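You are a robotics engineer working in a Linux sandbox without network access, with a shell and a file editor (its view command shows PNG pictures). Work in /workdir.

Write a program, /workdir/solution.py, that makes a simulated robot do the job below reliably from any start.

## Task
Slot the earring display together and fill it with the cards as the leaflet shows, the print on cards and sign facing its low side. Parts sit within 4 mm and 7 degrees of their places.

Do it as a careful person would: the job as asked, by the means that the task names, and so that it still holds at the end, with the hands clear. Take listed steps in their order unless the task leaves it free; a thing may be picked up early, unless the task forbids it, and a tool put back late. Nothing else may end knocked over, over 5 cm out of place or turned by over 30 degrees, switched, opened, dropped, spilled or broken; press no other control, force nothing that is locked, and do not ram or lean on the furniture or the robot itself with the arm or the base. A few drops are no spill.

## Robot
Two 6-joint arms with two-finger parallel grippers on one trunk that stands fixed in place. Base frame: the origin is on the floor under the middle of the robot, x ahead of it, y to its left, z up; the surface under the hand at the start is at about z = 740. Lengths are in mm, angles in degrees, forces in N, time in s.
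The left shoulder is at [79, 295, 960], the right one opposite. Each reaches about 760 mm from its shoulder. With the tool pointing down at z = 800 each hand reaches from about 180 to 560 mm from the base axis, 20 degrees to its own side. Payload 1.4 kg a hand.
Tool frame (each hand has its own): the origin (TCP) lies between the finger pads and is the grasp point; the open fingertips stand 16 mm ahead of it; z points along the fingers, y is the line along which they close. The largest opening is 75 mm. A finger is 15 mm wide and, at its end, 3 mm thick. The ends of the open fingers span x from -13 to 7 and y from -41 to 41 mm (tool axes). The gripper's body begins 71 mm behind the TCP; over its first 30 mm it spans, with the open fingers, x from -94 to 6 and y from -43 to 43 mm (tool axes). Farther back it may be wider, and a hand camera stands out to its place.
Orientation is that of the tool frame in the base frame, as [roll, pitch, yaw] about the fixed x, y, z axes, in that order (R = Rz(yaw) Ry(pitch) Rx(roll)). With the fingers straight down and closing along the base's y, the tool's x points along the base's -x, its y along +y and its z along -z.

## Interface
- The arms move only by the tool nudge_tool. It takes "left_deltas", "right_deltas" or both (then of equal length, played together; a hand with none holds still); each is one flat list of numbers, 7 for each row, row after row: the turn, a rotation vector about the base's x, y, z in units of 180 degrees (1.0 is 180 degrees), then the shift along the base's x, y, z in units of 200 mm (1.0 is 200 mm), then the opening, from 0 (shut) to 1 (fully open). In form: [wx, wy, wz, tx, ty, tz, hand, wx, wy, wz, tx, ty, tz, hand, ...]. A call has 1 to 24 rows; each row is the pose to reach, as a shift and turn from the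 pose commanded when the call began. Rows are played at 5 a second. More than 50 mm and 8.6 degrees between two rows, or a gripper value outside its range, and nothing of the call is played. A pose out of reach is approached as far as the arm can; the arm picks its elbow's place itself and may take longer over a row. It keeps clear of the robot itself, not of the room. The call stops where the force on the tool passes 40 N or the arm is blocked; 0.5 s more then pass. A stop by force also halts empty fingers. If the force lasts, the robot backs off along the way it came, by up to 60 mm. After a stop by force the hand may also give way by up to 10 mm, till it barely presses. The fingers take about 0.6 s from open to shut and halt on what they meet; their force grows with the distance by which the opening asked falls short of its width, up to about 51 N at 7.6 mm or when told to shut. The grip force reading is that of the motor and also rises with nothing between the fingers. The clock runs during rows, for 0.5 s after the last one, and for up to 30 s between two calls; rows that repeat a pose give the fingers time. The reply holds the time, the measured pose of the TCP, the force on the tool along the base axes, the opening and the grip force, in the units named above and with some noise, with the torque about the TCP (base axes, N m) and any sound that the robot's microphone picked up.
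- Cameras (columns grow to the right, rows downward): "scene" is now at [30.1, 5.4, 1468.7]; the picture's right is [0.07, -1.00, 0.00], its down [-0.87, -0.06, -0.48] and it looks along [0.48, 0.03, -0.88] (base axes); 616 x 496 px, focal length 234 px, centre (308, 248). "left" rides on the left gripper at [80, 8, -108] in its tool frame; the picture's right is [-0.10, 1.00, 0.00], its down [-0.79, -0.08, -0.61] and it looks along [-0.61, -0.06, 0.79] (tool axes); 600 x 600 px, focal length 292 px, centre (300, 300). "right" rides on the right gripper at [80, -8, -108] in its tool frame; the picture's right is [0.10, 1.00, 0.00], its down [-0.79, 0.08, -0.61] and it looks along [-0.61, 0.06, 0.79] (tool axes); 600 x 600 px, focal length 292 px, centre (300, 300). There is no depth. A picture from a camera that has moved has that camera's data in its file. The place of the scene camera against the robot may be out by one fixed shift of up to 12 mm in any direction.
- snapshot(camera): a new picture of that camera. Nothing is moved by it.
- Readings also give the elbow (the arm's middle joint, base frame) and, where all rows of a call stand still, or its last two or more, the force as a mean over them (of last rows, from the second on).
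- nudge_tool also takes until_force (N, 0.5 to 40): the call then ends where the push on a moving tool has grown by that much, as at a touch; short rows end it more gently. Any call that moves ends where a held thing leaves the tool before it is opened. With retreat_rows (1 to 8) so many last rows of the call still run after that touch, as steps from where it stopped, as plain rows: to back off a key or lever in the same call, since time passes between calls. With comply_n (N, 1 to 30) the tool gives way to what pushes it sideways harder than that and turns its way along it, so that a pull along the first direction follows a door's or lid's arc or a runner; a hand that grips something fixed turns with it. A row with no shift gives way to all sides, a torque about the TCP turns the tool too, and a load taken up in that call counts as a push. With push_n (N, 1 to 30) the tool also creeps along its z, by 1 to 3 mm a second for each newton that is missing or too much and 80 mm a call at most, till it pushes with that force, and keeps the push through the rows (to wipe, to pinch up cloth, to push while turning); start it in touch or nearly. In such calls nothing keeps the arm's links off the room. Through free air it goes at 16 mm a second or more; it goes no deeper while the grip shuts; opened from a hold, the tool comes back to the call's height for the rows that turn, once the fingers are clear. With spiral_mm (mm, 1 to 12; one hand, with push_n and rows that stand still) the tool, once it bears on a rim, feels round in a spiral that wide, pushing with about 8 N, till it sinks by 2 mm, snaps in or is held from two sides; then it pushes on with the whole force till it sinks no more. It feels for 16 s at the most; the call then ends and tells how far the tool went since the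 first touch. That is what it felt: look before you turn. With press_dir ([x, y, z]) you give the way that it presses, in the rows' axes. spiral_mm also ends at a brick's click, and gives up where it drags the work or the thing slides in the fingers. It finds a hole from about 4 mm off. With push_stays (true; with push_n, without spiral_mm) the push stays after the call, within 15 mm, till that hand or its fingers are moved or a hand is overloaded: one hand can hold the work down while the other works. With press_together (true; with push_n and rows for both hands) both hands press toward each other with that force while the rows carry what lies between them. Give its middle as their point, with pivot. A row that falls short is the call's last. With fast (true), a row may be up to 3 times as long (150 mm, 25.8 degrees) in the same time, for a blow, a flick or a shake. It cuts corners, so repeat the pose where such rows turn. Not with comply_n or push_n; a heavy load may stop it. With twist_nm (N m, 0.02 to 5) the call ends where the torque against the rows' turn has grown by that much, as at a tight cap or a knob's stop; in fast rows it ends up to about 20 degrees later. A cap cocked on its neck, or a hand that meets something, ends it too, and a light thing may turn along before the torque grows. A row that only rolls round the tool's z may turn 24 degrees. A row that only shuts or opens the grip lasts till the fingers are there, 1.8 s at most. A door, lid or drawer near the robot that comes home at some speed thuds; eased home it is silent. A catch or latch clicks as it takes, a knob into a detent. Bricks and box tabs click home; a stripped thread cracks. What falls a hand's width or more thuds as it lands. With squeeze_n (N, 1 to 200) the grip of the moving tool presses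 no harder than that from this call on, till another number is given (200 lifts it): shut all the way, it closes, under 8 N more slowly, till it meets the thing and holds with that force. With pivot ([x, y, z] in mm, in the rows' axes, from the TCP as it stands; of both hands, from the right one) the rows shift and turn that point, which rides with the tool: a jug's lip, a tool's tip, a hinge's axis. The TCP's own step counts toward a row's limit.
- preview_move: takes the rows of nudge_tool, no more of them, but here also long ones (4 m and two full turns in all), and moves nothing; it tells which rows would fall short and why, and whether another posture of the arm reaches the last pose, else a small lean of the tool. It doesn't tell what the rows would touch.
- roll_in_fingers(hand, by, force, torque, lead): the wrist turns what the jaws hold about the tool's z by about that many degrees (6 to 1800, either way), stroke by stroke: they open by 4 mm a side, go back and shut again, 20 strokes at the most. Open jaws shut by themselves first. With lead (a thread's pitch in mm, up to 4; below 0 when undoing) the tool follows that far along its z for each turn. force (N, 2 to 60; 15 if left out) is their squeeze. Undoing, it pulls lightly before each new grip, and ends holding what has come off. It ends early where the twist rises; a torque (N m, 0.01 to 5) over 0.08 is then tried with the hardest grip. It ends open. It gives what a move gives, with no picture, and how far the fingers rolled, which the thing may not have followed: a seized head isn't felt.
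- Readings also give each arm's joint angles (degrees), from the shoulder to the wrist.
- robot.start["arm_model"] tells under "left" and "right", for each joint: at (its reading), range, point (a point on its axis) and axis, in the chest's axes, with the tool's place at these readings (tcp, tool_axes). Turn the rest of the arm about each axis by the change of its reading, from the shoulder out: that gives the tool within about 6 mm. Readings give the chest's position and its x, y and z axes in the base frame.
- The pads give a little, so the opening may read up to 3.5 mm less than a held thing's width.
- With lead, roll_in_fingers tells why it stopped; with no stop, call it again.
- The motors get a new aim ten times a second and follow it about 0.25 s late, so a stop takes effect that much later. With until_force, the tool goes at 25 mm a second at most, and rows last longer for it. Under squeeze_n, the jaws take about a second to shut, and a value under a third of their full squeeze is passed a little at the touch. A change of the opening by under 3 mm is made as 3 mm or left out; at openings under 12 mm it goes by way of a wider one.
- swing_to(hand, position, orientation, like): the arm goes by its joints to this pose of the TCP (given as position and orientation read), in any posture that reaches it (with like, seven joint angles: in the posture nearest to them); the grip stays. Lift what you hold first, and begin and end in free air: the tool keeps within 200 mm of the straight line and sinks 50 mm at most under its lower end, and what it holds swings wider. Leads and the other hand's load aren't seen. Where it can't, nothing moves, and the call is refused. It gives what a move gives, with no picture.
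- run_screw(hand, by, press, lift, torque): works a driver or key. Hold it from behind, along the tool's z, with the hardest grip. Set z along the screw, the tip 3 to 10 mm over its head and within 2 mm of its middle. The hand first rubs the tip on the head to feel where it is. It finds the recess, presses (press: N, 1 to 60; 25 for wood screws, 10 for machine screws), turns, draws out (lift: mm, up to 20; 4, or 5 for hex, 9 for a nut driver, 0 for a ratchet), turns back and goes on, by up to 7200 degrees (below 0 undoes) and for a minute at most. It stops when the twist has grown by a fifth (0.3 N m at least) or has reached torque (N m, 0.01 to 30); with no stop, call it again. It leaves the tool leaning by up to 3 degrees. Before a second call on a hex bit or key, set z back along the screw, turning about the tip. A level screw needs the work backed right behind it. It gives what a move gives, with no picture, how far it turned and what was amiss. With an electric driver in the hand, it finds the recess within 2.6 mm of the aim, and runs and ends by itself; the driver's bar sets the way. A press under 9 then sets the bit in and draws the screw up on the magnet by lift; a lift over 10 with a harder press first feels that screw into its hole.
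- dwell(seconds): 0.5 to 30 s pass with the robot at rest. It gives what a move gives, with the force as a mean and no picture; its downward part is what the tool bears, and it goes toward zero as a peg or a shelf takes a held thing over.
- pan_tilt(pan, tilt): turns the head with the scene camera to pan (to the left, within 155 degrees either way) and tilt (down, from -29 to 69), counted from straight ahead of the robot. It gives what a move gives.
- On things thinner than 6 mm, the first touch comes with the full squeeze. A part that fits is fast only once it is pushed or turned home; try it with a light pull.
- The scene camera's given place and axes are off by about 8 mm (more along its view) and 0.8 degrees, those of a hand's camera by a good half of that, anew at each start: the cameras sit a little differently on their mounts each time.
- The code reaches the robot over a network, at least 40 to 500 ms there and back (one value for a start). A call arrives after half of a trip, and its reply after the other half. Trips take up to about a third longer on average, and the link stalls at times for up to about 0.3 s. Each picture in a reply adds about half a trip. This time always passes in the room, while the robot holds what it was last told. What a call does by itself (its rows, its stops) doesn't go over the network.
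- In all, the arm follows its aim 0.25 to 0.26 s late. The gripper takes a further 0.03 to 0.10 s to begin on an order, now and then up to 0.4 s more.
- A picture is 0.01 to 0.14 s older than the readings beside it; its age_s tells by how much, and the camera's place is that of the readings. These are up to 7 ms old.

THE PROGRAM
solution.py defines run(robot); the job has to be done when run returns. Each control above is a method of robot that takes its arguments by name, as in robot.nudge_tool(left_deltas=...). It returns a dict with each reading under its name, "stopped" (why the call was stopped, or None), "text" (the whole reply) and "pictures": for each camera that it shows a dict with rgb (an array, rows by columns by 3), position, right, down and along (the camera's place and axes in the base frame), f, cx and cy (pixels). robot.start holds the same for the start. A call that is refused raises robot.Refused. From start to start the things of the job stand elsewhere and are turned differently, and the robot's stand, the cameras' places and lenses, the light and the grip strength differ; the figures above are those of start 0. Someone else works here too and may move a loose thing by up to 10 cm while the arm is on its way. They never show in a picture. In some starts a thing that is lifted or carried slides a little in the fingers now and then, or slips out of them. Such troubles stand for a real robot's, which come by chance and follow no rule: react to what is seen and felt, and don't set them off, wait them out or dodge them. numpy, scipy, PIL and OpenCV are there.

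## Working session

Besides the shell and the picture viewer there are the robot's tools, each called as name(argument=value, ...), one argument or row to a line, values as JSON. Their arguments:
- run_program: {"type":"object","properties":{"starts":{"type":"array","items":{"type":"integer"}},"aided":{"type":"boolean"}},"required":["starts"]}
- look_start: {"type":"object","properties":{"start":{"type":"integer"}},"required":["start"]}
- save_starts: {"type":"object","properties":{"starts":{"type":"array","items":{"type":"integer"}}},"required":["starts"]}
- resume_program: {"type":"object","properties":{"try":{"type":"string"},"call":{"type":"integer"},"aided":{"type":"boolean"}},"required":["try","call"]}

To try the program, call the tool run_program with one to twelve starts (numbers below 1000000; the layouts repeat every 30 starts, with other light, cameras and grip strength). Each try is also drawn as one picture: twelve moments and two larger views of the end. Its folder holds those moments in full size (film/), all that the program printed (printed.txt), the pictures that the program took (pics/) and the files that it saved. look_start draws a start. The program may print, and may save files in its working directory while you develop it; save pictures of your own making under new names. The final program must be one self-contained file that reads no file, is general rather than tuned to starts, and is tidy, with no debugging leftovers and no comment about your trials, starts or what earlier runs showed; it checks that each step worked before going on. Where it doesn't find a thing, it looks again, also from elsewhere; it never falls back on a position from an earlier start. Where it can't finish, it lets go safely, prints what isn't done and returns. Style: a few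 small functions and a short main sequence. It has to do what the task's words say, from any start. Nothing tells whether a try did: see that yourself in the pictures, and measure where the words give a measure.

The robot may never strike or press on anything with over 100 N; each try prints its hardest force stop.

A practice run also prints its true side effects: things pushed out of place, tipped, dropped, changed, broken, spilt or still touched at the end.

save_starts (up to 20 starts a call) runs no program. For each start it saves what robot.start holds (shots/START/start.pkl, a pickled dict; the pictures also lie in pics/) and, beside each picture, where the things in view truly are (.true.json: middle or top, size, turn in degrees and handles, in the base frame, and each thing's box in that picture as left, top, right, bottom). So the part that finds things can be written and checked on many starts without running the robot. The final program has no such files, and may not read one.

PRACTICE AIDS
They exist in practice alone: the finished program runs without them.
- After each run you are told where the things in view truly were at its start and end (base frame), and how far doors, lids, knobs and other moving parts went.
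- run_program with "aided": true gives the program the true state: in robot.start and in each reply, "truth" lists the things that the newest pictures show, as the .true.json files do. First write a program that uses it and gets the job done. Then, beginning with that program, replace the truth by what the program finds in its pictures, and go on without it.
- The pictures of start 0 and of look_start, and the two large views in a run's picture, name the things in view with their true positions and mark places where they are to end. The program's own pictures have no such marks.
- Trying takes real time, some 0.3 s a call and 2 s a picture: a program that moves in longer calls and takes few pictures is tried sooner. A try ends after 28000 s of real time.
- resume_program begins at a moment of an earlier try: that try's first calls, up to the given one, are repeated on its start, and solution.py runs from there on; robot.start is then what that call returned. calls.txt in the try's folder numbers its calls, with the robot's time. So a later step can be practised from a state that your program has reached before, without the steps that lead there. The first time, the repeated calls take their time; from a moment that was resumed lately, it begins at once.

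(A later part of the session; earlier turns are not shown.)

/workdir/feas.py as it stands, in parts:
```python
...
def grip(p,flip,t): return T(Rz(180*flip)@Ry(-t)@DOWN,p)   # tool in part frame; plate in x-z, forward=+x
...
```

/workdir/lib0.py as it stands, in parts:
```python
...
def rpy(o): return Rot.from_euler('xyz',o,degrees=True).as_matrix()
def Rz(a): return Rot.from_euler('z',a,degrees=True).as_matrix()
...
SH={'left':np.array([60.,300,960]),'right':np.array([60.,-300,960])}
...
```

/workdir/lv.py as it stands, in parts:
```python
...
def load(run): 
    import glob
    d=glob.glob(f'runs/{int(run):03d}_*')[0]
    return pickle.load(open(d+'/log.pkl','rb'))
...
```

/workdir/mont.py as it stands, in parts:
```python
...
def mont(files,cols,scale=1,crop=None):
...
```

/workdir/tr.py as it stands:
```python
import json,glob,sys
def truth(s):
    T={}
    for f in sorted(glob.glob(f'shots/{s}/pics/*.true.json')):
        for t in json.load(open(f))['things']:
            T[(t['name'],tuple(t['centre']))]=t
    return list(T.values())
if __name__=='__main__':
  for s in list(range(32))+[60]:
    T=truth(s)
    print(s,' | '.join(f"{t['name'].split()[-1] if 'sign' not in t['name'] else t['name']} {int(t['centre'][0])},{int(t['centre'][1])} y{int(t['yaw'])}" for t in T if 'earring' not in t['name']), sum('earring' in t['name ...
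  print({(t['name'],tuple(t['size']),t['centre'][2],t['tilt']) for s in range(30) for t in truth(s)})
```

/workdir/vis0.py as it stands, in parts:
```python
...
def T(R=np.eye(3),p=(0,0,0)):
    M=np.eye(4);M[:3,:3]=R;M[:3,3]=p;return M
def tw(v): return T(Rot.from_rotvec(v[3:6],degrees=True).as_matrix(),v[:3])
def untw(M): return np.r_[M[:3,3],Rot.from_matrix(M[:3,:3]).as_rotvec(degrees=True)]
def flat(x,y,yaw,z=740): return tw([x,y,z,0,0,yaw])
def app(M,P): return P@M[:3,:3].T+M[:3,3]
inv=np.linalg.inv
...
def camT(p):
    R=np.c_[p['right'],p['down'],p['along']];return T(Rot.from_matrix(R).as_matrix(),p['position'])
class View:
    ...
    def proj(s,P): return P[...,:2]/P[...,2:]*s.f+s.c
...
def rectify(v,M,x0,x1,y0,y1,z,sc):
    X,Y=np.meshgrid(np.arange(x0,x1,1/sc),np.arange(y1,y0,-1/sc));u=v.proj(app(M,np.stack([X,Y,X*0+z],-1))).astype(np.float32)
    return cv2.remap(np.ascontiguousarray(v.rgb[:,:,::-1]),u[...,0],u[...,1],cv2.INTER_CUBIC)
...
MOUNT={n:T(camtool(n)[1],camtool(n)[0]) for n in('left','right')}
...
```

View /workdir/start0/pics/000_scene.png

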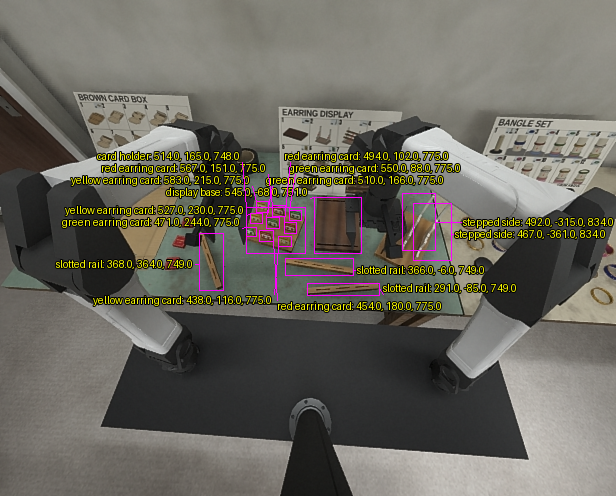

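```bash
cd /workdir && cat feas.py mont.py && ls runs v && python3 -c "
import pickle
L=pickle.load(open('runs/007_start0/log.pkl','rb'))
print(len(L));e=L[1]
print({k:(v if k not in('text','pictures','truth') else '..') for k,v in e['last'].items()})
print({k:v for k,v in e['r']['pictures'][e['cam']].items() if k!='rgb'})
print(e['r']['truth'][:3]); print(e['last']['text'])
"
```

```text
import numpy as np
from vis0 import *;from lib0 import *
def grip(p,flip,t): return T(Rz(180*flip)@Ry(-t)@DOWN,p)   # tool in part frame; plate in x-z, forward=+x
def mg(n,M,lift=(0,25)):
    m=[]
    for h in lift:
        q,_=ik(n,M[:3,3]+[0,0,h],M[:3,:3])
        m.append(-50 if q is None else min(88-abs(q[3]),88-abs(q[4]),118-abs(q[5]),(q[2]-14)*.5))
    return min(m)
def margins(D):
    o=[]
    o.append(min(max(mg('right',D@flat(x,0,90,8)@grip([22,0,88],0,t)) for t in(35,45)) for x in(-100,100)))
    o.append(max(mg('right',D@flat(0,62,0,170)@grip([s,0,44],1,t)) for t in(0,10,20,30) for s in (0,30)))
    o.append(min(max(mg('left',D@flat(x,y,0,z)@grip([0,0,58],0,t)) for t in(0,10,20,30)) for x in(-62,62) for y,z in((36,102),(-52,42))))
    o.append(min(max(mg(n,D@flat(0,36,0,94)@grip([s*(1-2*f),0,20],f,t)) for t in(0,10,20,30) for s in(0,-30)) for n,f in(('left',0),('right',1))))
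    return o
if __name__=='__main__':
  for yaw in (-120,-105,-90,-75,-60):
    print('yaw',yaw)
    for cy in (60,0,-60,-120,-180):
        print(cy,' | '.join(f'{cx}:'+','.join(str(int(m)) for m in margins(flat(cx,cy,yaw))) for cx in (340,380,410,440,470,500)))
import sys,cv2,numpy as np
def mont(files,cols,scale=1,crop=None):
    ims=[]
    for f in files:
        im=cv2.imread(f) if isinstance(f,str) else f
        if crop: im=im[crop[1]:crop[3],crop[0]:crop[2]]
        im=cv2.resize(im,None,fx=scale,fy=scale,interpolation=cv2.INTER_CUBIC if scale>1 else cv2.INTER_AREA)
        ims.append(im)
    h=max(i.shape[0] for i in ims);w=max(i.shape[1] for i in ims)
    rows=(len(ims)+cols-1)//cols
    o=np.zeros((rows*h,cols*w,3),np.uint8)
    for k,i in enumerate(ims):
        o[(k//cols)*h:(k//cols)*h+i.shape[0],(k%cols)*w:(k%cols)*w+i.shape[1]]=i
    return o
if __name__=='__main__':
    out=sys.argv[1];cols=int(sys.argv[2]);sc=float(sys.argv[3])
    crop=None if sys.argv[4]=='-' else [int(x) for x in sys.argv[4].split(',')]
    cv2.imwrite(out,mont(sys.argv[5:],cols,sc,crop))
runs:
002_start1
004_start0
005_start9
006_start9
007_start0
007_start12
007_start13
007_start14
007_start2
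007_start20
007_start23
007_start28
007_start4
007_start5
007_start6
007_start7

v:
a.png
b.png
base6.pkl
base6b.pkl
hold5.pkl
side5.pkl
11
{'stopped': None, 'text': '..', 't': 12.6, 'left_position': [479.5, 187.1, 983.5], 'left_orientation': [178.9, 19.0, 135.9], 'left_force': [-3.2, 0.5, 0.2], 'left_mean force': [-3.1, 0.54, -1.23], 'left_ft_torque': [0.0, -0.03, -0.02], 'left_gripper_width': 7.8, 'left_grip_force': 0.0, 'left_joint angles': [14.6, 29.6, 0.0, 65.9, 67.2, 81.7, -28.0], 'left_elbow': [205.9, 262.0, 1189.9], 'right_position': [227.5, -539.1, 995.3], 'right_orientation': [-179.7, 14.5, 124.8], 'right_force': [1.0, -1.0, 1.0], 'right_mean force': [1.01, -0.79, 0.63], 'right_ft_torque': [0.01, 0.0, -0.03], 'right_gripper_width': 75.1, 'right_grip_force': 0.0, 'right_joint angles': [-54.8, 0.6, 0.0, 99.8, 65.2, 90.4, 0.4], 'right_elbow': [73.0, -318.0, 1224.0], "left joints allow a turn about the tool's z of": [90.0, -150.0], 'chest position': [-0.2, -0.1, 960.0], 'chest axes': [[1.0, 0.0, 0.0], [0.0, 1.0, 0.0], [0.0, 0.0, 1.0]], 'head pan, tilt': [0.1, 60.0], 'truth': '..', 'pictures': '..'}
{'position': array([ 404.3,  267.4, 1060. ]), 'right': array([0.7569, 0.652 , 0.0458]), 'down': array([ 0.3313, -0.4431,  0.833 ]), 'along': array([ 0.5634, -0.6154, -0.5513]), 'f': 292.1, 'cx': 300.0, 'cy': 300.0, 'age_s': 0.117}
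[{'name': 'display base', 'centre': [545.0, -68.0, 751.0], 'size': [232.0, 160.0, 22.0], 'yaw': 180.0, 'tilt': 0, 'foot_top_z': [740.0, 762.0]}, {'name': 'stepped side', 'centre': [492.0, -315.0, 834.0], 'size': [6.0, 140.0, 176.0], 'yaw': -119.0, 'tilt': 0, 'foot_top_z': [746.0, 922.0]}, {'name': 'stepped side', 'centre': [467.0, -361.0, 834.0], 'size': [6.0, 140.0, 176.0], 'yaw': -119.0, 'tilt': 0, 'foot_top_z': [746.0, 922.0]}]
t: 12.6
left_position: [479.5, 187.1, 983.5]
left_orientation: [178.9, 19.0, 135.9]
left_force: [-3.2, 0.5, 0.2]
left_mean force: [-3.1, 0.54, -1.23]
left_ft_torque: [0.0, -0.03, -0.02]
left_gripper_width: 7.8
left_grip_force: 0.0
left_joint angles: [14.6, 29.6, 0.0, 65.9, 67.2, 81.7, -28.0]
left_elbow: [205.9, 262.0, 1189.9]
right_position: [227.5, -539.1, 995.3]
right_orientation: [-179.7, 14.5, 124.8]
right_force: [1.0, -1.0, 1.0]
right_mean force: [1.01, -0.79, 0.63]
right_ft_torque: [0.01, 0.0, -0.03]
right_gripper_width: 75.1
right_grip_force: 0.0
right_joint angles: [-54.8, 0.6, 0.0, 99.8, 65.2, 90.4, 0.4]
right_elbow: [73.0, -318.0, 1224.0]
left joints allow a turn about the tool's z of: [90.0, -150.0]
chest position: [-0.2, -0.1, 960.0]
chest axes: [[1.0, 0.0, 0.0], [0.0, 1.0, 0.0], [0.0, 0.0, 1.0]]
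head pan, tilt: [0.1, 60.0]
```

```bash
cd /workdir && cat > s1.py <<'E'
import pickle,cv2,numpy as np
from vis0 import *;from mont import mont
S=[0,2,4,5,6,7,9,12,13,14,20,23,28]
S.remove(9)
ims=[]
for s in S:
    L=pickle.load(open(f'runs/007_start{s}/log.pkl','rb'))
    v=View(L[0]['r']['pictures']['scene'])
    W=T(np.array([[0,1,0],[-1,0,0],[0,0,1.]]))
    im=rectify(v,inv(v.T)@W,-600,600,100,800,750,.5)
    cv2.putText(im,str(s),(5,15),0,.5,(0,255,255));ims.append(im)
cv2.imwrite('v/a.png',mont(ims,3,1))
L=pickle.load(open(f'runs/007_start0/log.pkl','rb'))
cv2.imwrite('v/b.png',mont([np.ascontiguousarray(e['r']['pictures'][e['cam']]['rgb'][:420][::-1,::-1,::-1]) for e in L[1:10]],3,1))
E
python3 s1.py
```

```text
(no output)
```

View /workdir/v/a.png

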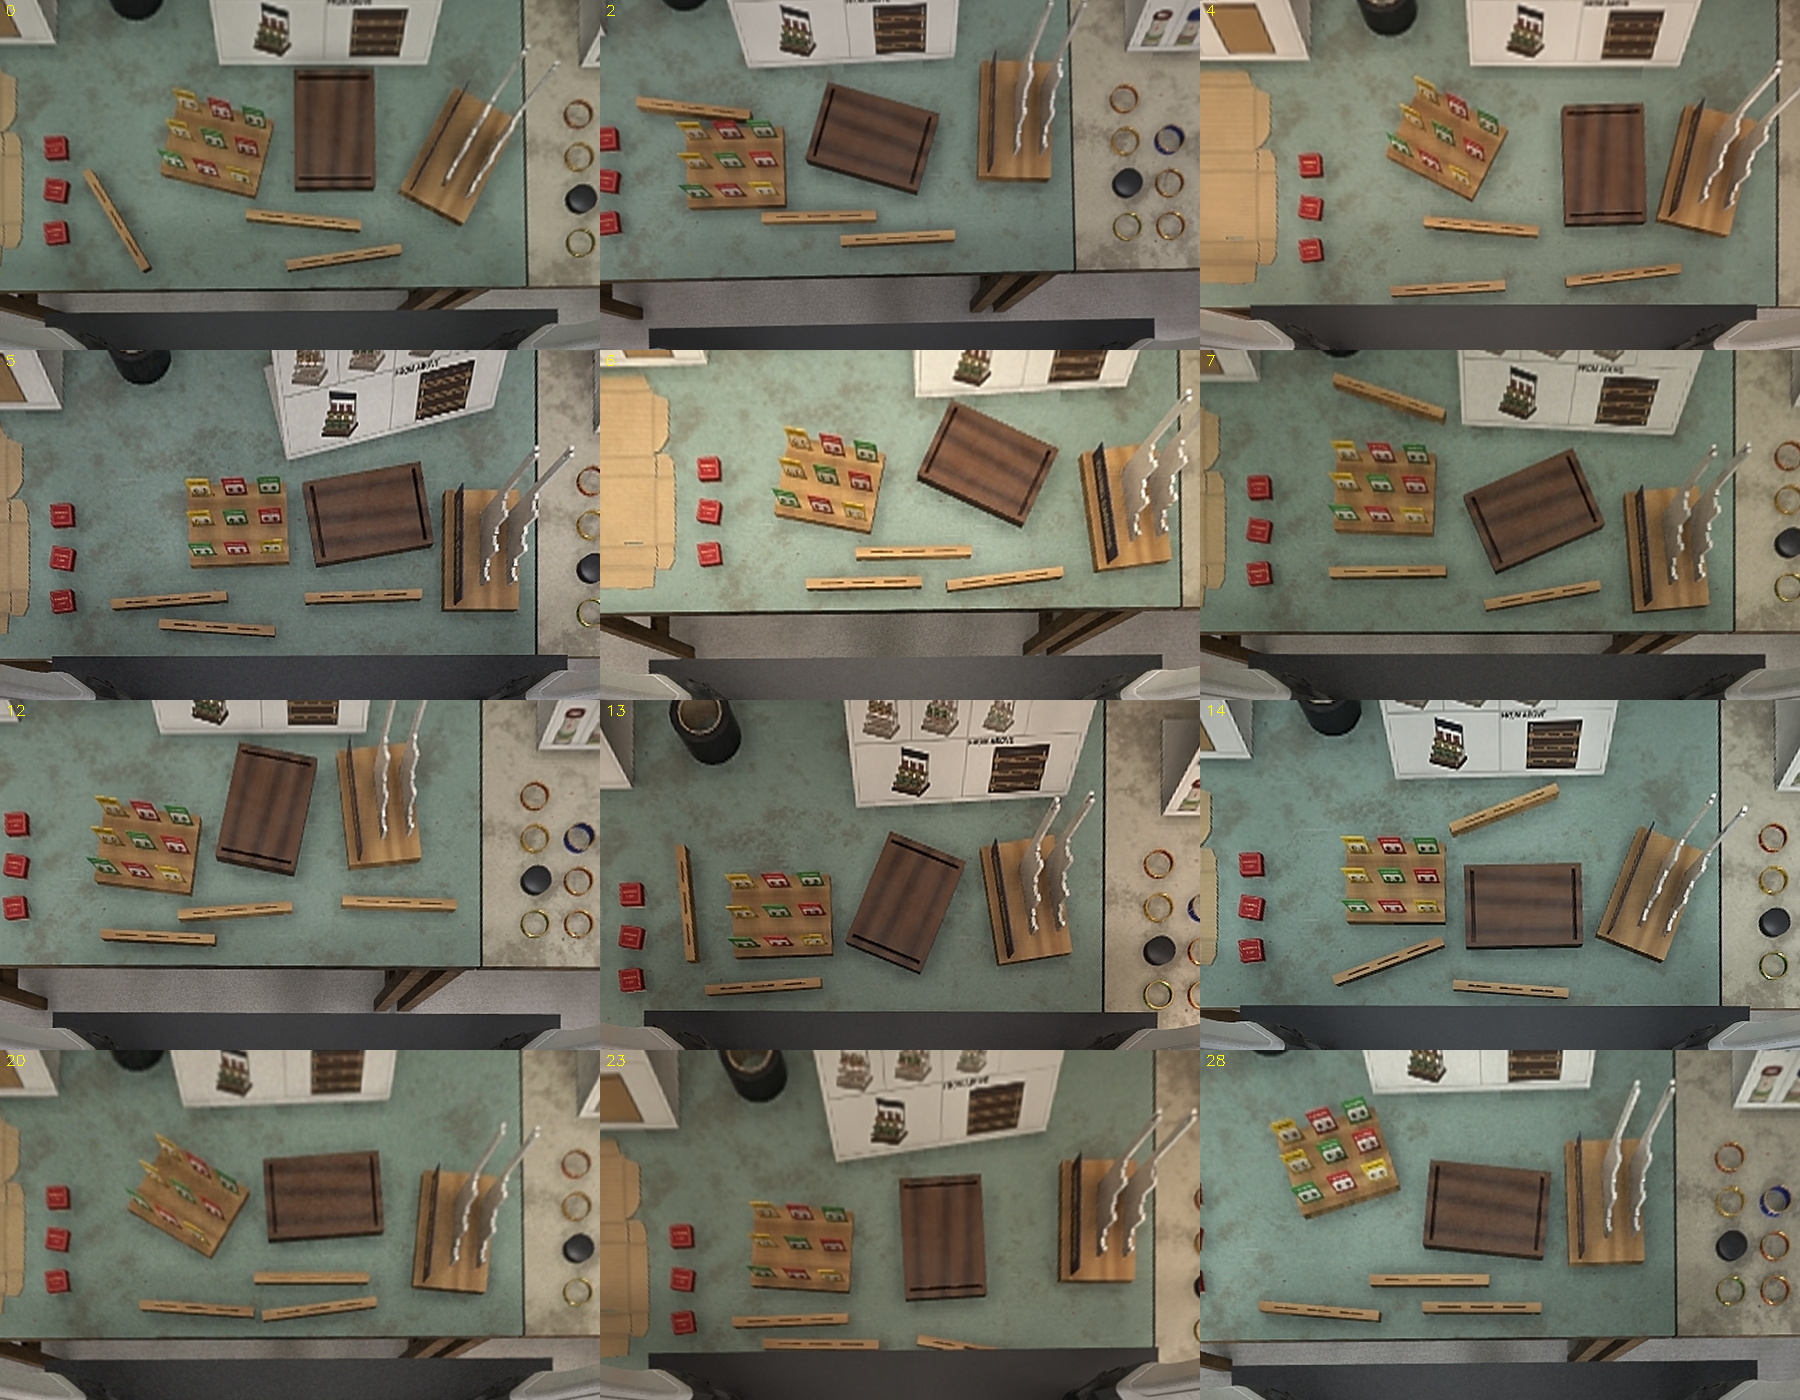

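View /workdir/v/b.png

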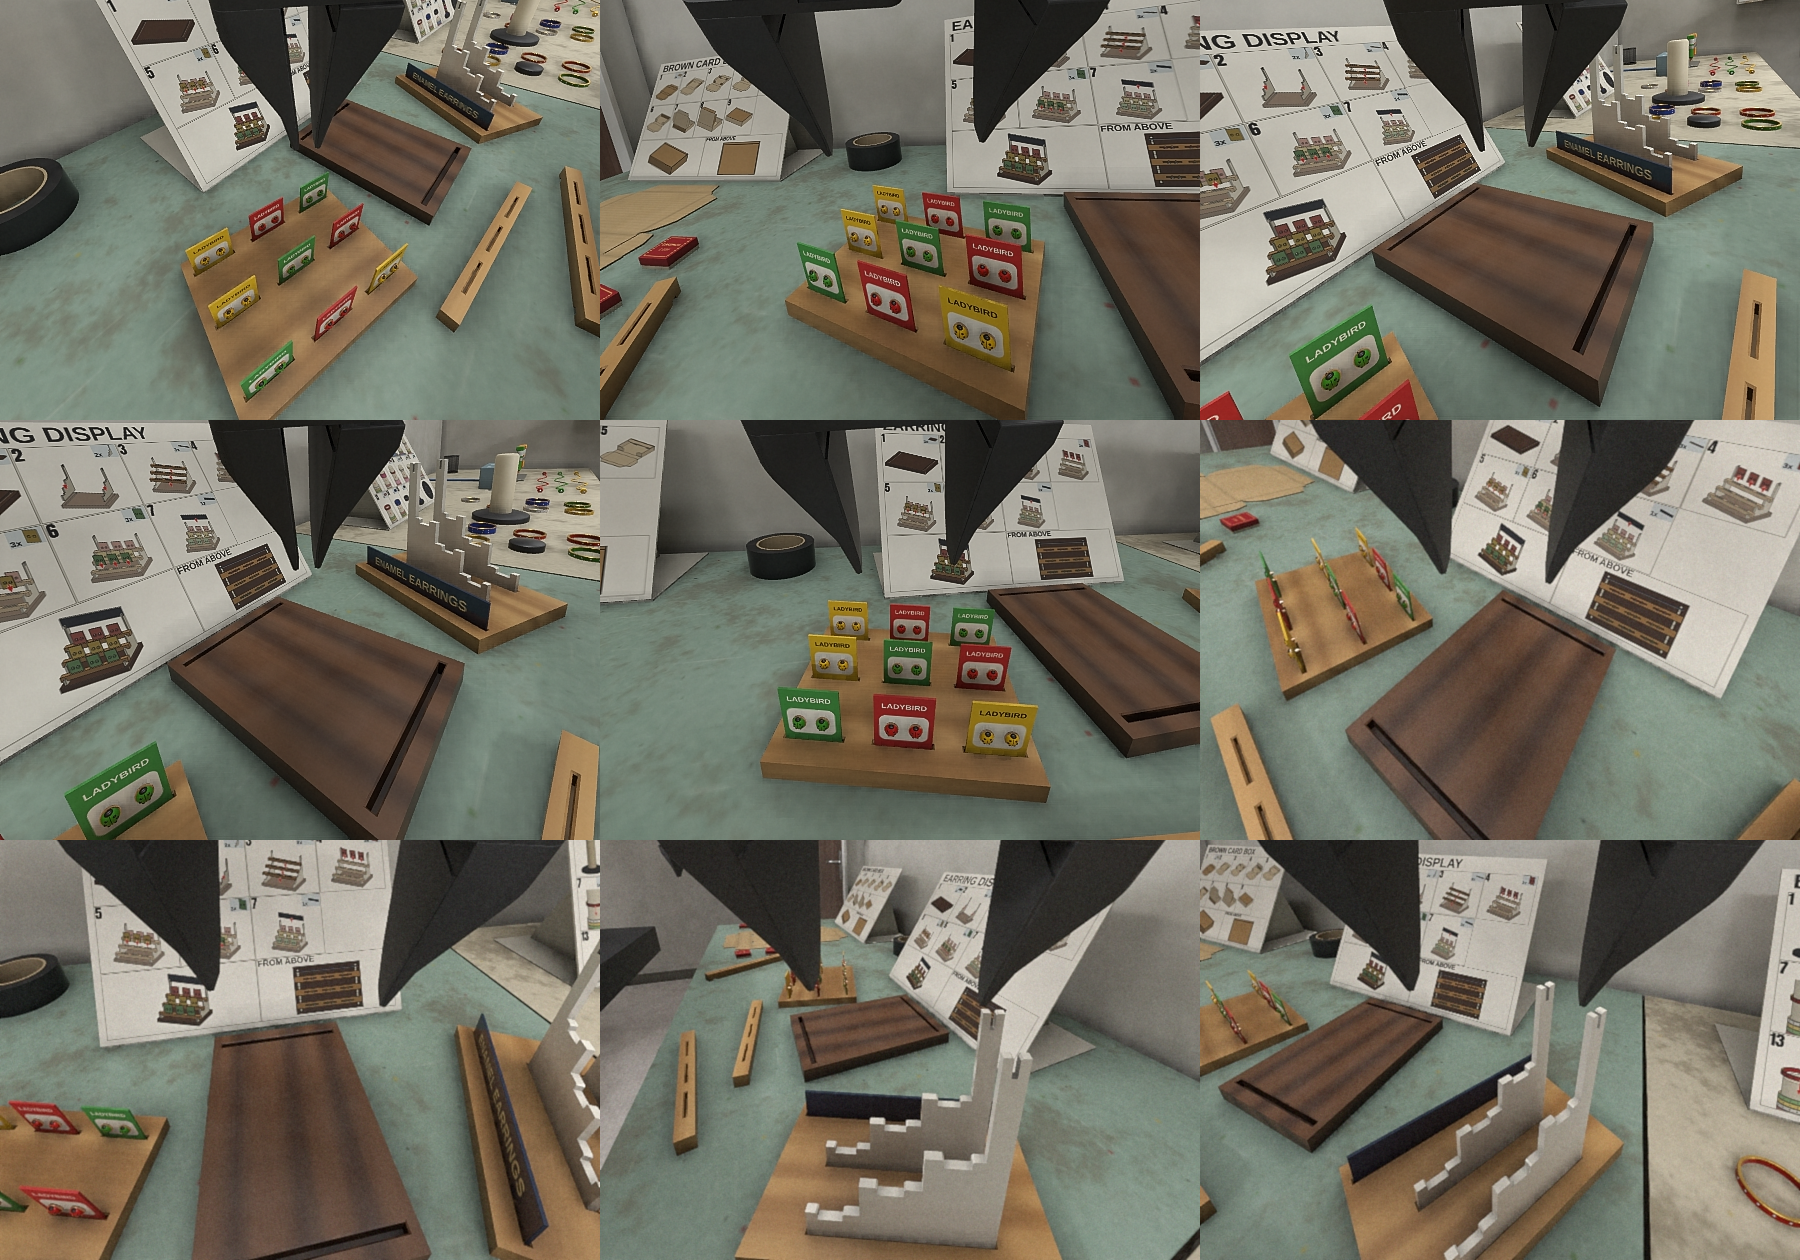

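```bash
cd /workdir && cat > feas2.py <<'E'
from feas import *
from tr import truth
def reach(n,M):
    W=M[:3,3]-M[:3,:3]@np.array([44.,0,166.3])-SH[n]
    q1=np.arctan2(W[1],W[0]);A=Rz(np.degrees(q1)).T@M[:3,:3]
    z=A[:,2];s=np.arctan2(-z[2],z[0])
    r=np.hypot(W[0],W[1])-20-74*np.cos(s);h=W[2]+74*np.sin(s)
    return 516.24-np.hypot(r,h)
for s in range(30):
    Tt=truth(s);o=[]
    cards=[t for t in Tt if 'earring card' in t['name']]
    for t in cards:
        C=flat(*t['centre'][:2],t['yaw'],746)
        o.append([int(max(reach('left',tw([0,0,16,0,0,0])@C@grip([0,0,58],f,a)) for f in fs for a in (-35,-20,0,10,20,35))) for fs in((0,),(0,1))])
    o=np.array(sorted(o))
    h=[t for t in Tt if 'card holder' in t['name']]
    sd=[int(max(reach('right',tw([0,0,16,0,0,0])@flat(*t['centre'][:2],t['yaw']+90,746)@grip([22,0,88],0,a)) for a in(35,45))) for t in Tt if 'side' in t['name']]
    print(s,h[0]['centre'][:2] if h else '',h[0]['yaw'] if h else '',o[:4,0],o[:4,1],'sides',sd)
E
python3 feas2.py
```

```text
0 [514.0, 165.0] -104.0 [-2 -1  2 55] [-2 -1  3 55] sides [193, 219]
1   [ 54  56  58 110] [ 54  65  58 110] sides [260, 251]
2   [29 30 34 85] [29 30 34 86] sides [113, 121]
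3   [ 88  93  93 144] [ 89  94 101 145] sides [316, 336]
4   [-13 -13  -9  43] [-13 -13  -9  43] sides [232, 227]
5   [ 75  90  95 129] [ 99 103  98 157] sides [299, 286]
6   [-21 -18 -15  35] [-21 -18 -11  35] sides [188, 158]
7   [23 24 28 80] [23 24 30 80] sides [300, 287]
8   [103 106 106 158] [103 106 106 158] sides [218, 211]
9   [ 97  99 101 153] [ 97  99 106 153] sides [237, 251]
10   [ 60  62  65 117] [ 60  62  69 117] sides [284, 279]
11   [ 46  47  52 103] [ 46  47  52 103] sides [270, 293]
12   [22 25 31 78] [22 25 31 78] sides [77, 84]
13   [157 161 162 212] [157 162 171 212] sides [287, 281]
14   [ 99 100 104 155] [ 99 112 105 155] sides [276, 294]
15   [18 52 64 79] [ 62  89 112 106] sides [173, 154]
16   [-8 -3  0 47] [-8 -3  0 47] sides [147, 143]
17   [30 35 36 88] [30 35 36 88] sides [153, 152]
18   [43 55 58 98] [ 63  66  60 121] sides [261, 243]
19   [-31 -30 -26  25] [-31 -30 -26  25] sides [215, 201]
20   [ 50  54  57 106] [ 50  54  57 106] sides [257, 257]
21   [115 118 121 171] [131 118 126 189] sides [200, 179]
22   [ 60  61  65 117] [ 60  62  65 117] sides [325, 312]
23   [133 138 138 188] [133 139 148 189] sides [251, 233]
24   [-2 -1  2 54] [-2 -1  4 54] sides [232, 228]
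25   [21 22 26 78] [21 22 28 78] sides [243, 248]
26   [28 36 36 84] [ 44  36  42 102] sides [251, 242]
27   [124 125 128 180] [125 137 130 181] sides [218, 216]
28   [-21 -12 -11  34] [ -5  -5 -10  52] sides [199, 207]
29   [ 86  87  91 142] [ 87  99  92 142] sides [281, 276]
```

```bash
cd /workdir && df -h . | tail -1
cat > f1.py <<'E'
from vis0 import *;from lib0 import *;from mont import mont
np.set_printoptions(precision=2,suppress=True,linewidth=200)
for s in range(6):
    S=pickle.load(open(f'shots/{s}/start.pkl','rb'))
    for n in('left','right'):
        tool=T(rpy(S[n+'_orientation']),S[n+'_position'])
        print(s,n,untw(inv(MOUNT[n])@inv(tool)@camT(S['pictures'][n])),S['pictures'][n]['f'],S['chest position'],S[n+'_gripper_width'])
L=pickle.load(open(f'runs/007_start0/log.pkl','rb'))
ims=[]
for i in (1,5,2,6):
    e=L[i];n=e['cam'];v=View(e['r']['pictures'][n]);w=e['last'][n+'_gripper_width']
    im=cv2.resize((255*(v.rgb[230:450,120:480,::-1]/255.)**.5).astype(np.uint8),None,fx=2.5,fy=2.5,interpolation=cv2.INTER_CUBIC)
    for sg in(1,-1):
        for P in ([(7,0,16),(7,0,-46)],[(7,2.5,16),(7,6,0),(7,11,-20),(7,18,-35),(7,25,-46)],[(7,0,16),(-6,0,16),(-26,0,-8),(-46,0,-27),(-66,0,-39),(-94,0,-46)]):
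            P=np.array(P,float);P[:,1]=sg*(P[:,1]+w/2)
            u=(v.proj(app(inv(MOUNT[n]),P))+.5-[120,230])*2.5
            cv2.polylines(im,[u.astype(np.int32)],False,(0,255,255),1)
    cv2.putText(im,f'{n} {w}',(5,15),0,.5,(0,0,255));ims.append(im)
cv2.imwrite('v/a.png',mont(ims,2,1))
E
python3 f1.py
```

```text
/dev/vda        252G  1.9G   80G   3% /
0 left [-0.32  0.23  0.46 -0.01 -0.06 -0.14] 292.1 [-0.2, -0.1, 960.0] 75.1
0 right [ 1.68 -0.15  1.29  0.01 -0.12  0.15] 292.1 [-0.2, -0.1, 960.0] 75.1
1 left [-0.62 -0.02  0.05 -0.18  0.05 -0.11] 292.1 [-0.0, 0.0, 959.8] 75.0
1 right [ 0.94  0.59  1.24 -0.13 -0.01  0.07] 292.1 [-0.0, 0.0, 959.8] 75.0
2 left [-0.07  0.08  0.24 -0.2  -0.04 -0.14] 292.1 [-0.0, -0.1, 960.1] 75.1
2 right [-0.35 -1.27  0.3  -0.16 -0.16  0.08] 292.1 [-0.0, -0.1, 960.1] 75.1
3 left [ 0.5  -0.34 -0.06 -0.12  0.08 -0.18] 292.1 [0.2, -0.0, 959.9] 75.0
3 right [-1.05 -1.24  0.37 -0.16 -0.    0.11] 292.1 [0.2, -0.0, 959.9] 75.0
4 left [-0.14 -0.21 -0.41 -0.15  0.07 -0.14] 292.1 [-0.0, 0.2, 960.1] 75.0
4 right [-1.24  0.29  2.74 -0.18  0.    0.13] 292.1 [-0.0, 0.2, 960.1] 75.0
5 left [ 0.1  -0.15  0.09 -0.15  0.04 -0.08] 292.1 [-0.0, 0.1, 959.9] 75.1
5 right [-0.71  0.04  1.08 -0.16 -0.05  0.12] 292.1 [-0.0, 0.1, 959.9] 75.1
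```

View /workdir/v/a.png

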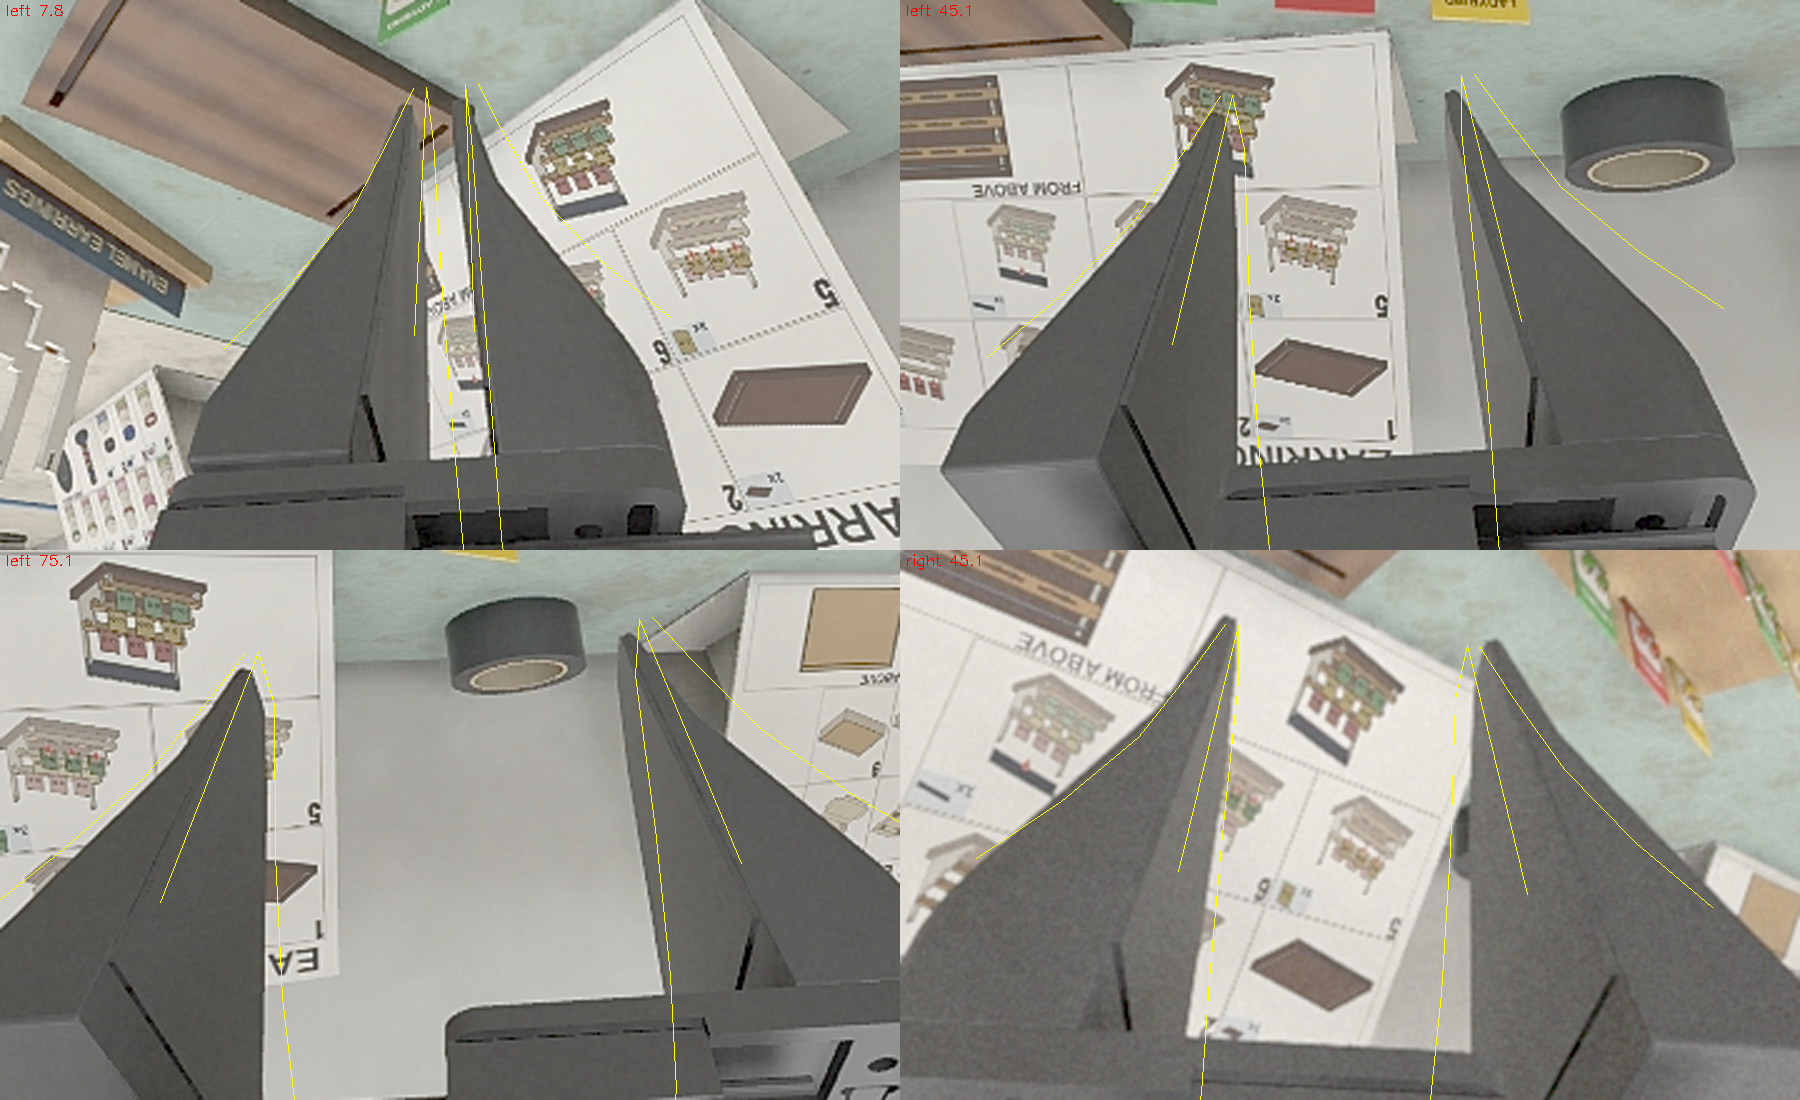

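```bash
cd /workdir && cat > f2.py <<'E'
from vis0 import *;from lib0 import *;from mont import mont
np.set_printoptions(precision=2,suppress=True,linewidth=200)
V=[];MT=[]
for s in [0,2,4,5,6,7,12,13,14,20,23,28]:
    S=pickle.load(open(f'shots/{s}/start.pkl','rb'));L=pickle.load(open(f'runs/007_start{s}/log.pkl','rb'))
    for n in('left','right'):
        MT.append(inv(T(rpy(S[n+'_orientation']),S[n+'_position']))@camT(S['pictures'][n]))
        for p,w in [(S['pictures'][n],S[n+'_gripper_width'])]+[(e['r']['pictures'][n],e['last'][n+'_gripper_width']) for e in L if e['cam']==n]:
            g=cv2.GaussianBlur(p['rgb'].astype(np.float32).mean(2),(0,0),.6)
            V.append(dict(k=len(MT)-1,w=w,g=g,f=p['f'],n=n,s=s))
# per finger: outer polyline 3 vertices, inner polyline 3 vertices, tip
def shape(y):
    o=[]
    for f,sg in enumerate((1,-1)):
        a=y[f*17:f*17+17]
        O=np.array([[a[0],a[1],14],[a[2],a[3],a[4]],[a[5],a[6],-38]]);I=np.array([[a[7],a[8],14],[a[9],a[10],a[11]],[a[12],a[13],-30]]);Tp=np.array([[a[14],.3,a[15]],[a[14],1.7,a[15]]])
        o+=[(sg,O[0],O[1],1),(sg,O[1],O[2],1),(sg,I[0],I[1],-1),(sg,I[1],I[2],-1),(sg,Tp[0],Tp[1],0)]
    return o
y0=np.array([5,2.5,5,5.5,-2,3,18, -8,0,-26,0,-8,-50,0, 5,16,0]*2,float);sy=np.array([3,1,3,2,4,4,4, 3,.5,5,.3,5,6,.3, 3,.1,1]*2)
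sm=np.array([3,3,3,.3,.3,.3]);y=y0.copy();X=np.zeros((len(MT),6))
def pts(v,y,x):
    M=inv(MT[v['k']]@tw(x));P=[];D=[]
    for sg,a,b,kind in shape(y):
        t=np.linspace(.12,.88,10 if kind else 2)[:,None];p=a+t*(b-a);p[:,1]=sg*(p[:,1]+v['w']/2);P.append(p)
        D.append(np.tile([0,sg*kind,0] if kind else [0,0,1],(len(p),1)))
    C=app(M,np.vstack(P));return C[:,:2]/C[:,2:]*v['f']+299.5,np.vstack(P),np.vstack(D),M
ID=np.concatenate([[i]*(10 if s[3] else 2) for i,s in enumerate(shape(y))])
for r in (14,10,6,4,3,2,2):
    H=np.diag(np.r_[1/sy**2,np.tile(1/sm**2,len(MT))]);b=H@np.r_[y-y0,X.ravel()];res=[]
    for v in V:
        x=X[v['k']];u,P,D,M=pts(v,y,x);t=np.zeros_like(u)
        for i in range(10): t[ID==i]=u[ID==i][-1]-u[ID==i][0]
        t/=np.linalg.norm(t,axis=1)[:,None];n=np.c_[-t[:,1],t[:,0]]
        C=app(M,P+D*.3);n*=np.sign((((C[:,:2]/C[:,2:]*v['f']+299.5)-u)*n).sum(1))[:,None]
        s=np.arange(-r-1,r+1.01,.25);Q=(u[:,None]+s[None,:,None]*n[:,None]).astype(np.float32)
        g=cv2.remap(v['g'],Q[...,0],Q[...,1],cv2.INTER_CUBIC);G=g[:,8:]-g[:,:-8];sc=G*(g[:,:-8]<70);k=sc.argmax(1);d=s[4:-4][k];w=np.clip((sc.max(1)-15)/30,0,1)
        cy=inv(M)[1,3]
        for i,(sg,a,bb,kind) in enumerate(shape(y)):
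            if kind==-1 and (v['w']<20 or sg*(sg*v['w']/2-cy)<2): w[ID==i]=0
            if kind==0 and r>4: w[ID==i]=0
        w=w/(1+(d/(r*.3))**2);v['w0']=w;v['d']=d
        Jy=np.array([((pts(v,y+1e-3*e,x)[0]-u)*n).sum(1)*1e3 for e in np.eye(len(y))]).T;Jx=np.array([((pts(v,y,x+1e-3*e)[0]-u)*n).sum(1)*1e3 for e in np.eye(6)]).T
        J=np.c_[Jy,Jx];I=np.r_[np.arange(len(y)),len(y)+6*v['k']+np.arange(6)]
        H[np.ix_(I,I)]+=J.T@(J*w[:,None]);b[I]-=J.T@(w*d);res+=list(d[w>.3])
    dx=-np.linalg.solve(H,b);y+=dx[:len(y)];X+=dx[len(y):].reshape(-1,6);print(r,len(res),np.sqrt(np.mean(np.square(res))))
print(y.reshape(2,-1));print(np.sqrt(np.diag(inv(H)))[:34].reshape(2,-1)*.4);print(X.mean(0),X.std(0),X[::2].mean(0),X[1::2].mean(0));print(np.sqrt(np.diag(inv(H)))[34:40]*.4)
print([np.round(np.average([v['d'][j] for v in V],weights=[v['w0'][j]+1e-6 for v in V]),1) for j in range(len(ID))])
ims=[]
for v in [V[i] for i in (1,2,7,8,14,21)]:
    im=cv2.cvtColor(cv2.resize((255*(v['g'][230:400,150:450]/255.)**.5).astype(np.uint8),None,fx=3,fy=3,interpolation=cv2.INTER_CUBIC),cv2.COLOR_GRAY2BGR)
    for u in (pts(v,y,X[v['k']])[0]+.5-[150,230])*3: cv2.circle(im,tuple(u.astype(int)),1,(0,0,255),-1)
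    ims.append(im)
cv2.imwrite('v/a.png',mont(ims,2,1));pickle.dump((y,X),open('v/finger.pkl','wb'))
E
time python3 f2.py
```

```text
14 6229 3.1418429552161915
10 8638 1.1555075391673004
6 9273 0.35992048920048614
4 9694 0.2730148069147869
3 9646 0.22832653919536605
2 9565 0.20959411152009885
2 9562 0.2099385623418617
[[  5.14   3.08   5.39   7.42 -11.28   5.74  18.33  -7.7    0.06 -18.57   0.14   2.5  -46.47   1.87   5.04  16.     0.  ]
 [  5.13   3.17   5.2    7.65 -11.21   5.46  18.67  -7.64   0.15 -18.88   0.23   1.96 -46.3    1.85   4.94  16.     0.  ]]
[[0.22 0.08 0.21 0.06 0.23 0.22 0.12 0.35 0.06 0.38 0.06 0.42 0.32 0.06 0.25 0.04 0.4 ]
 [0.22 0.08 0.22 0.07 0.24 0.22 0.12 0.35 0.07 0.39 0.06 0.43 0.33 0.06 0.25 0.04 0.4 ]]
[ 0.45  0.87 -0.33 -0.03  0.    0.02] [2.13 3.66 5.43 0.2  0.23 0.24] [ 0.42 -0.54  0.47 -0.05 -0.02  0.03] [ 0.49  2.28 -1.14 -0.    0.02  0.01]
[0.13 0.25 0.22 0.06 0.05 0.04]
[np.float64(0.0), np.float64(-0.0), np.float64(-0.0), np.float64(-0.0), np.float64(0.0), np.float64(-0.0), np.float64(0.0), np.float64(0.0), np.float64(0.0), np.float64(0.0), np.float64(0.0), np.float64(0.0), np.float64(-0.0), np.float64(-0.0), np.float64(-0.0), np.float64(0.0), np.float64(-0.0), np.float64(0.0), np.float64(-0.0), np.float64(0.0), np.float64(-0.0), np.float64(-0.0), np.float64(0.0), np.float64(0.0), np.float64(0.0), np.float64(0.0), np.float64(0.0), np.float64(0.0), np.float64(0.0), np.float64(0.0), np.float64(-0.0), np.float64(-0.0), np.float64(-0.0), np.float64(-0.0), np.float64(0.0), np.float64(-0.0), np.float64(-0.0), np.float64(-0.0), np.float64(-0.0), np.float64(-0.0), np.float64(-0.4), np.float64(0.3), np.float64(0.0), np.float64(-0.0), np.float64(0.0), np.float64(-0.0), np.float64(-0.0), np.float64(-0.0), np.float64(0.0), np.float64(0.0), np.float64(-0.0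), np.float64(0.0), np.float64(-0.0), np.float64(-0.0), np.float64(0.0), np.float64(0.0), np.float64(-0.0), np.float64(0.0), np.float64(0.0), np.float64(-0.0), np.float64(-0.0), np.float64(-0.0), np.float64(-0.0), np.float64(0.0), np.float64(-0.0), np.float64(-0.0), np.float64(-0.0), np.float64(0.0), np.float64(0.0), np.float64(-0.0), np.float64(0.0), np.float64(0.0), np.float64(-0.0), np.float64(-0.0), np.float64(0.0), np.float64(-0.0), np.float64(-0.0), np.float64(0.0), np.float64(-0.0), np.float64(-0.0), np.float64(-0.0), np.float64(-0.0), np.float64(-0.4), np.float64(0.3)]
real	0m11.574s
user	0m10.334s
sys	0m0.612s
```

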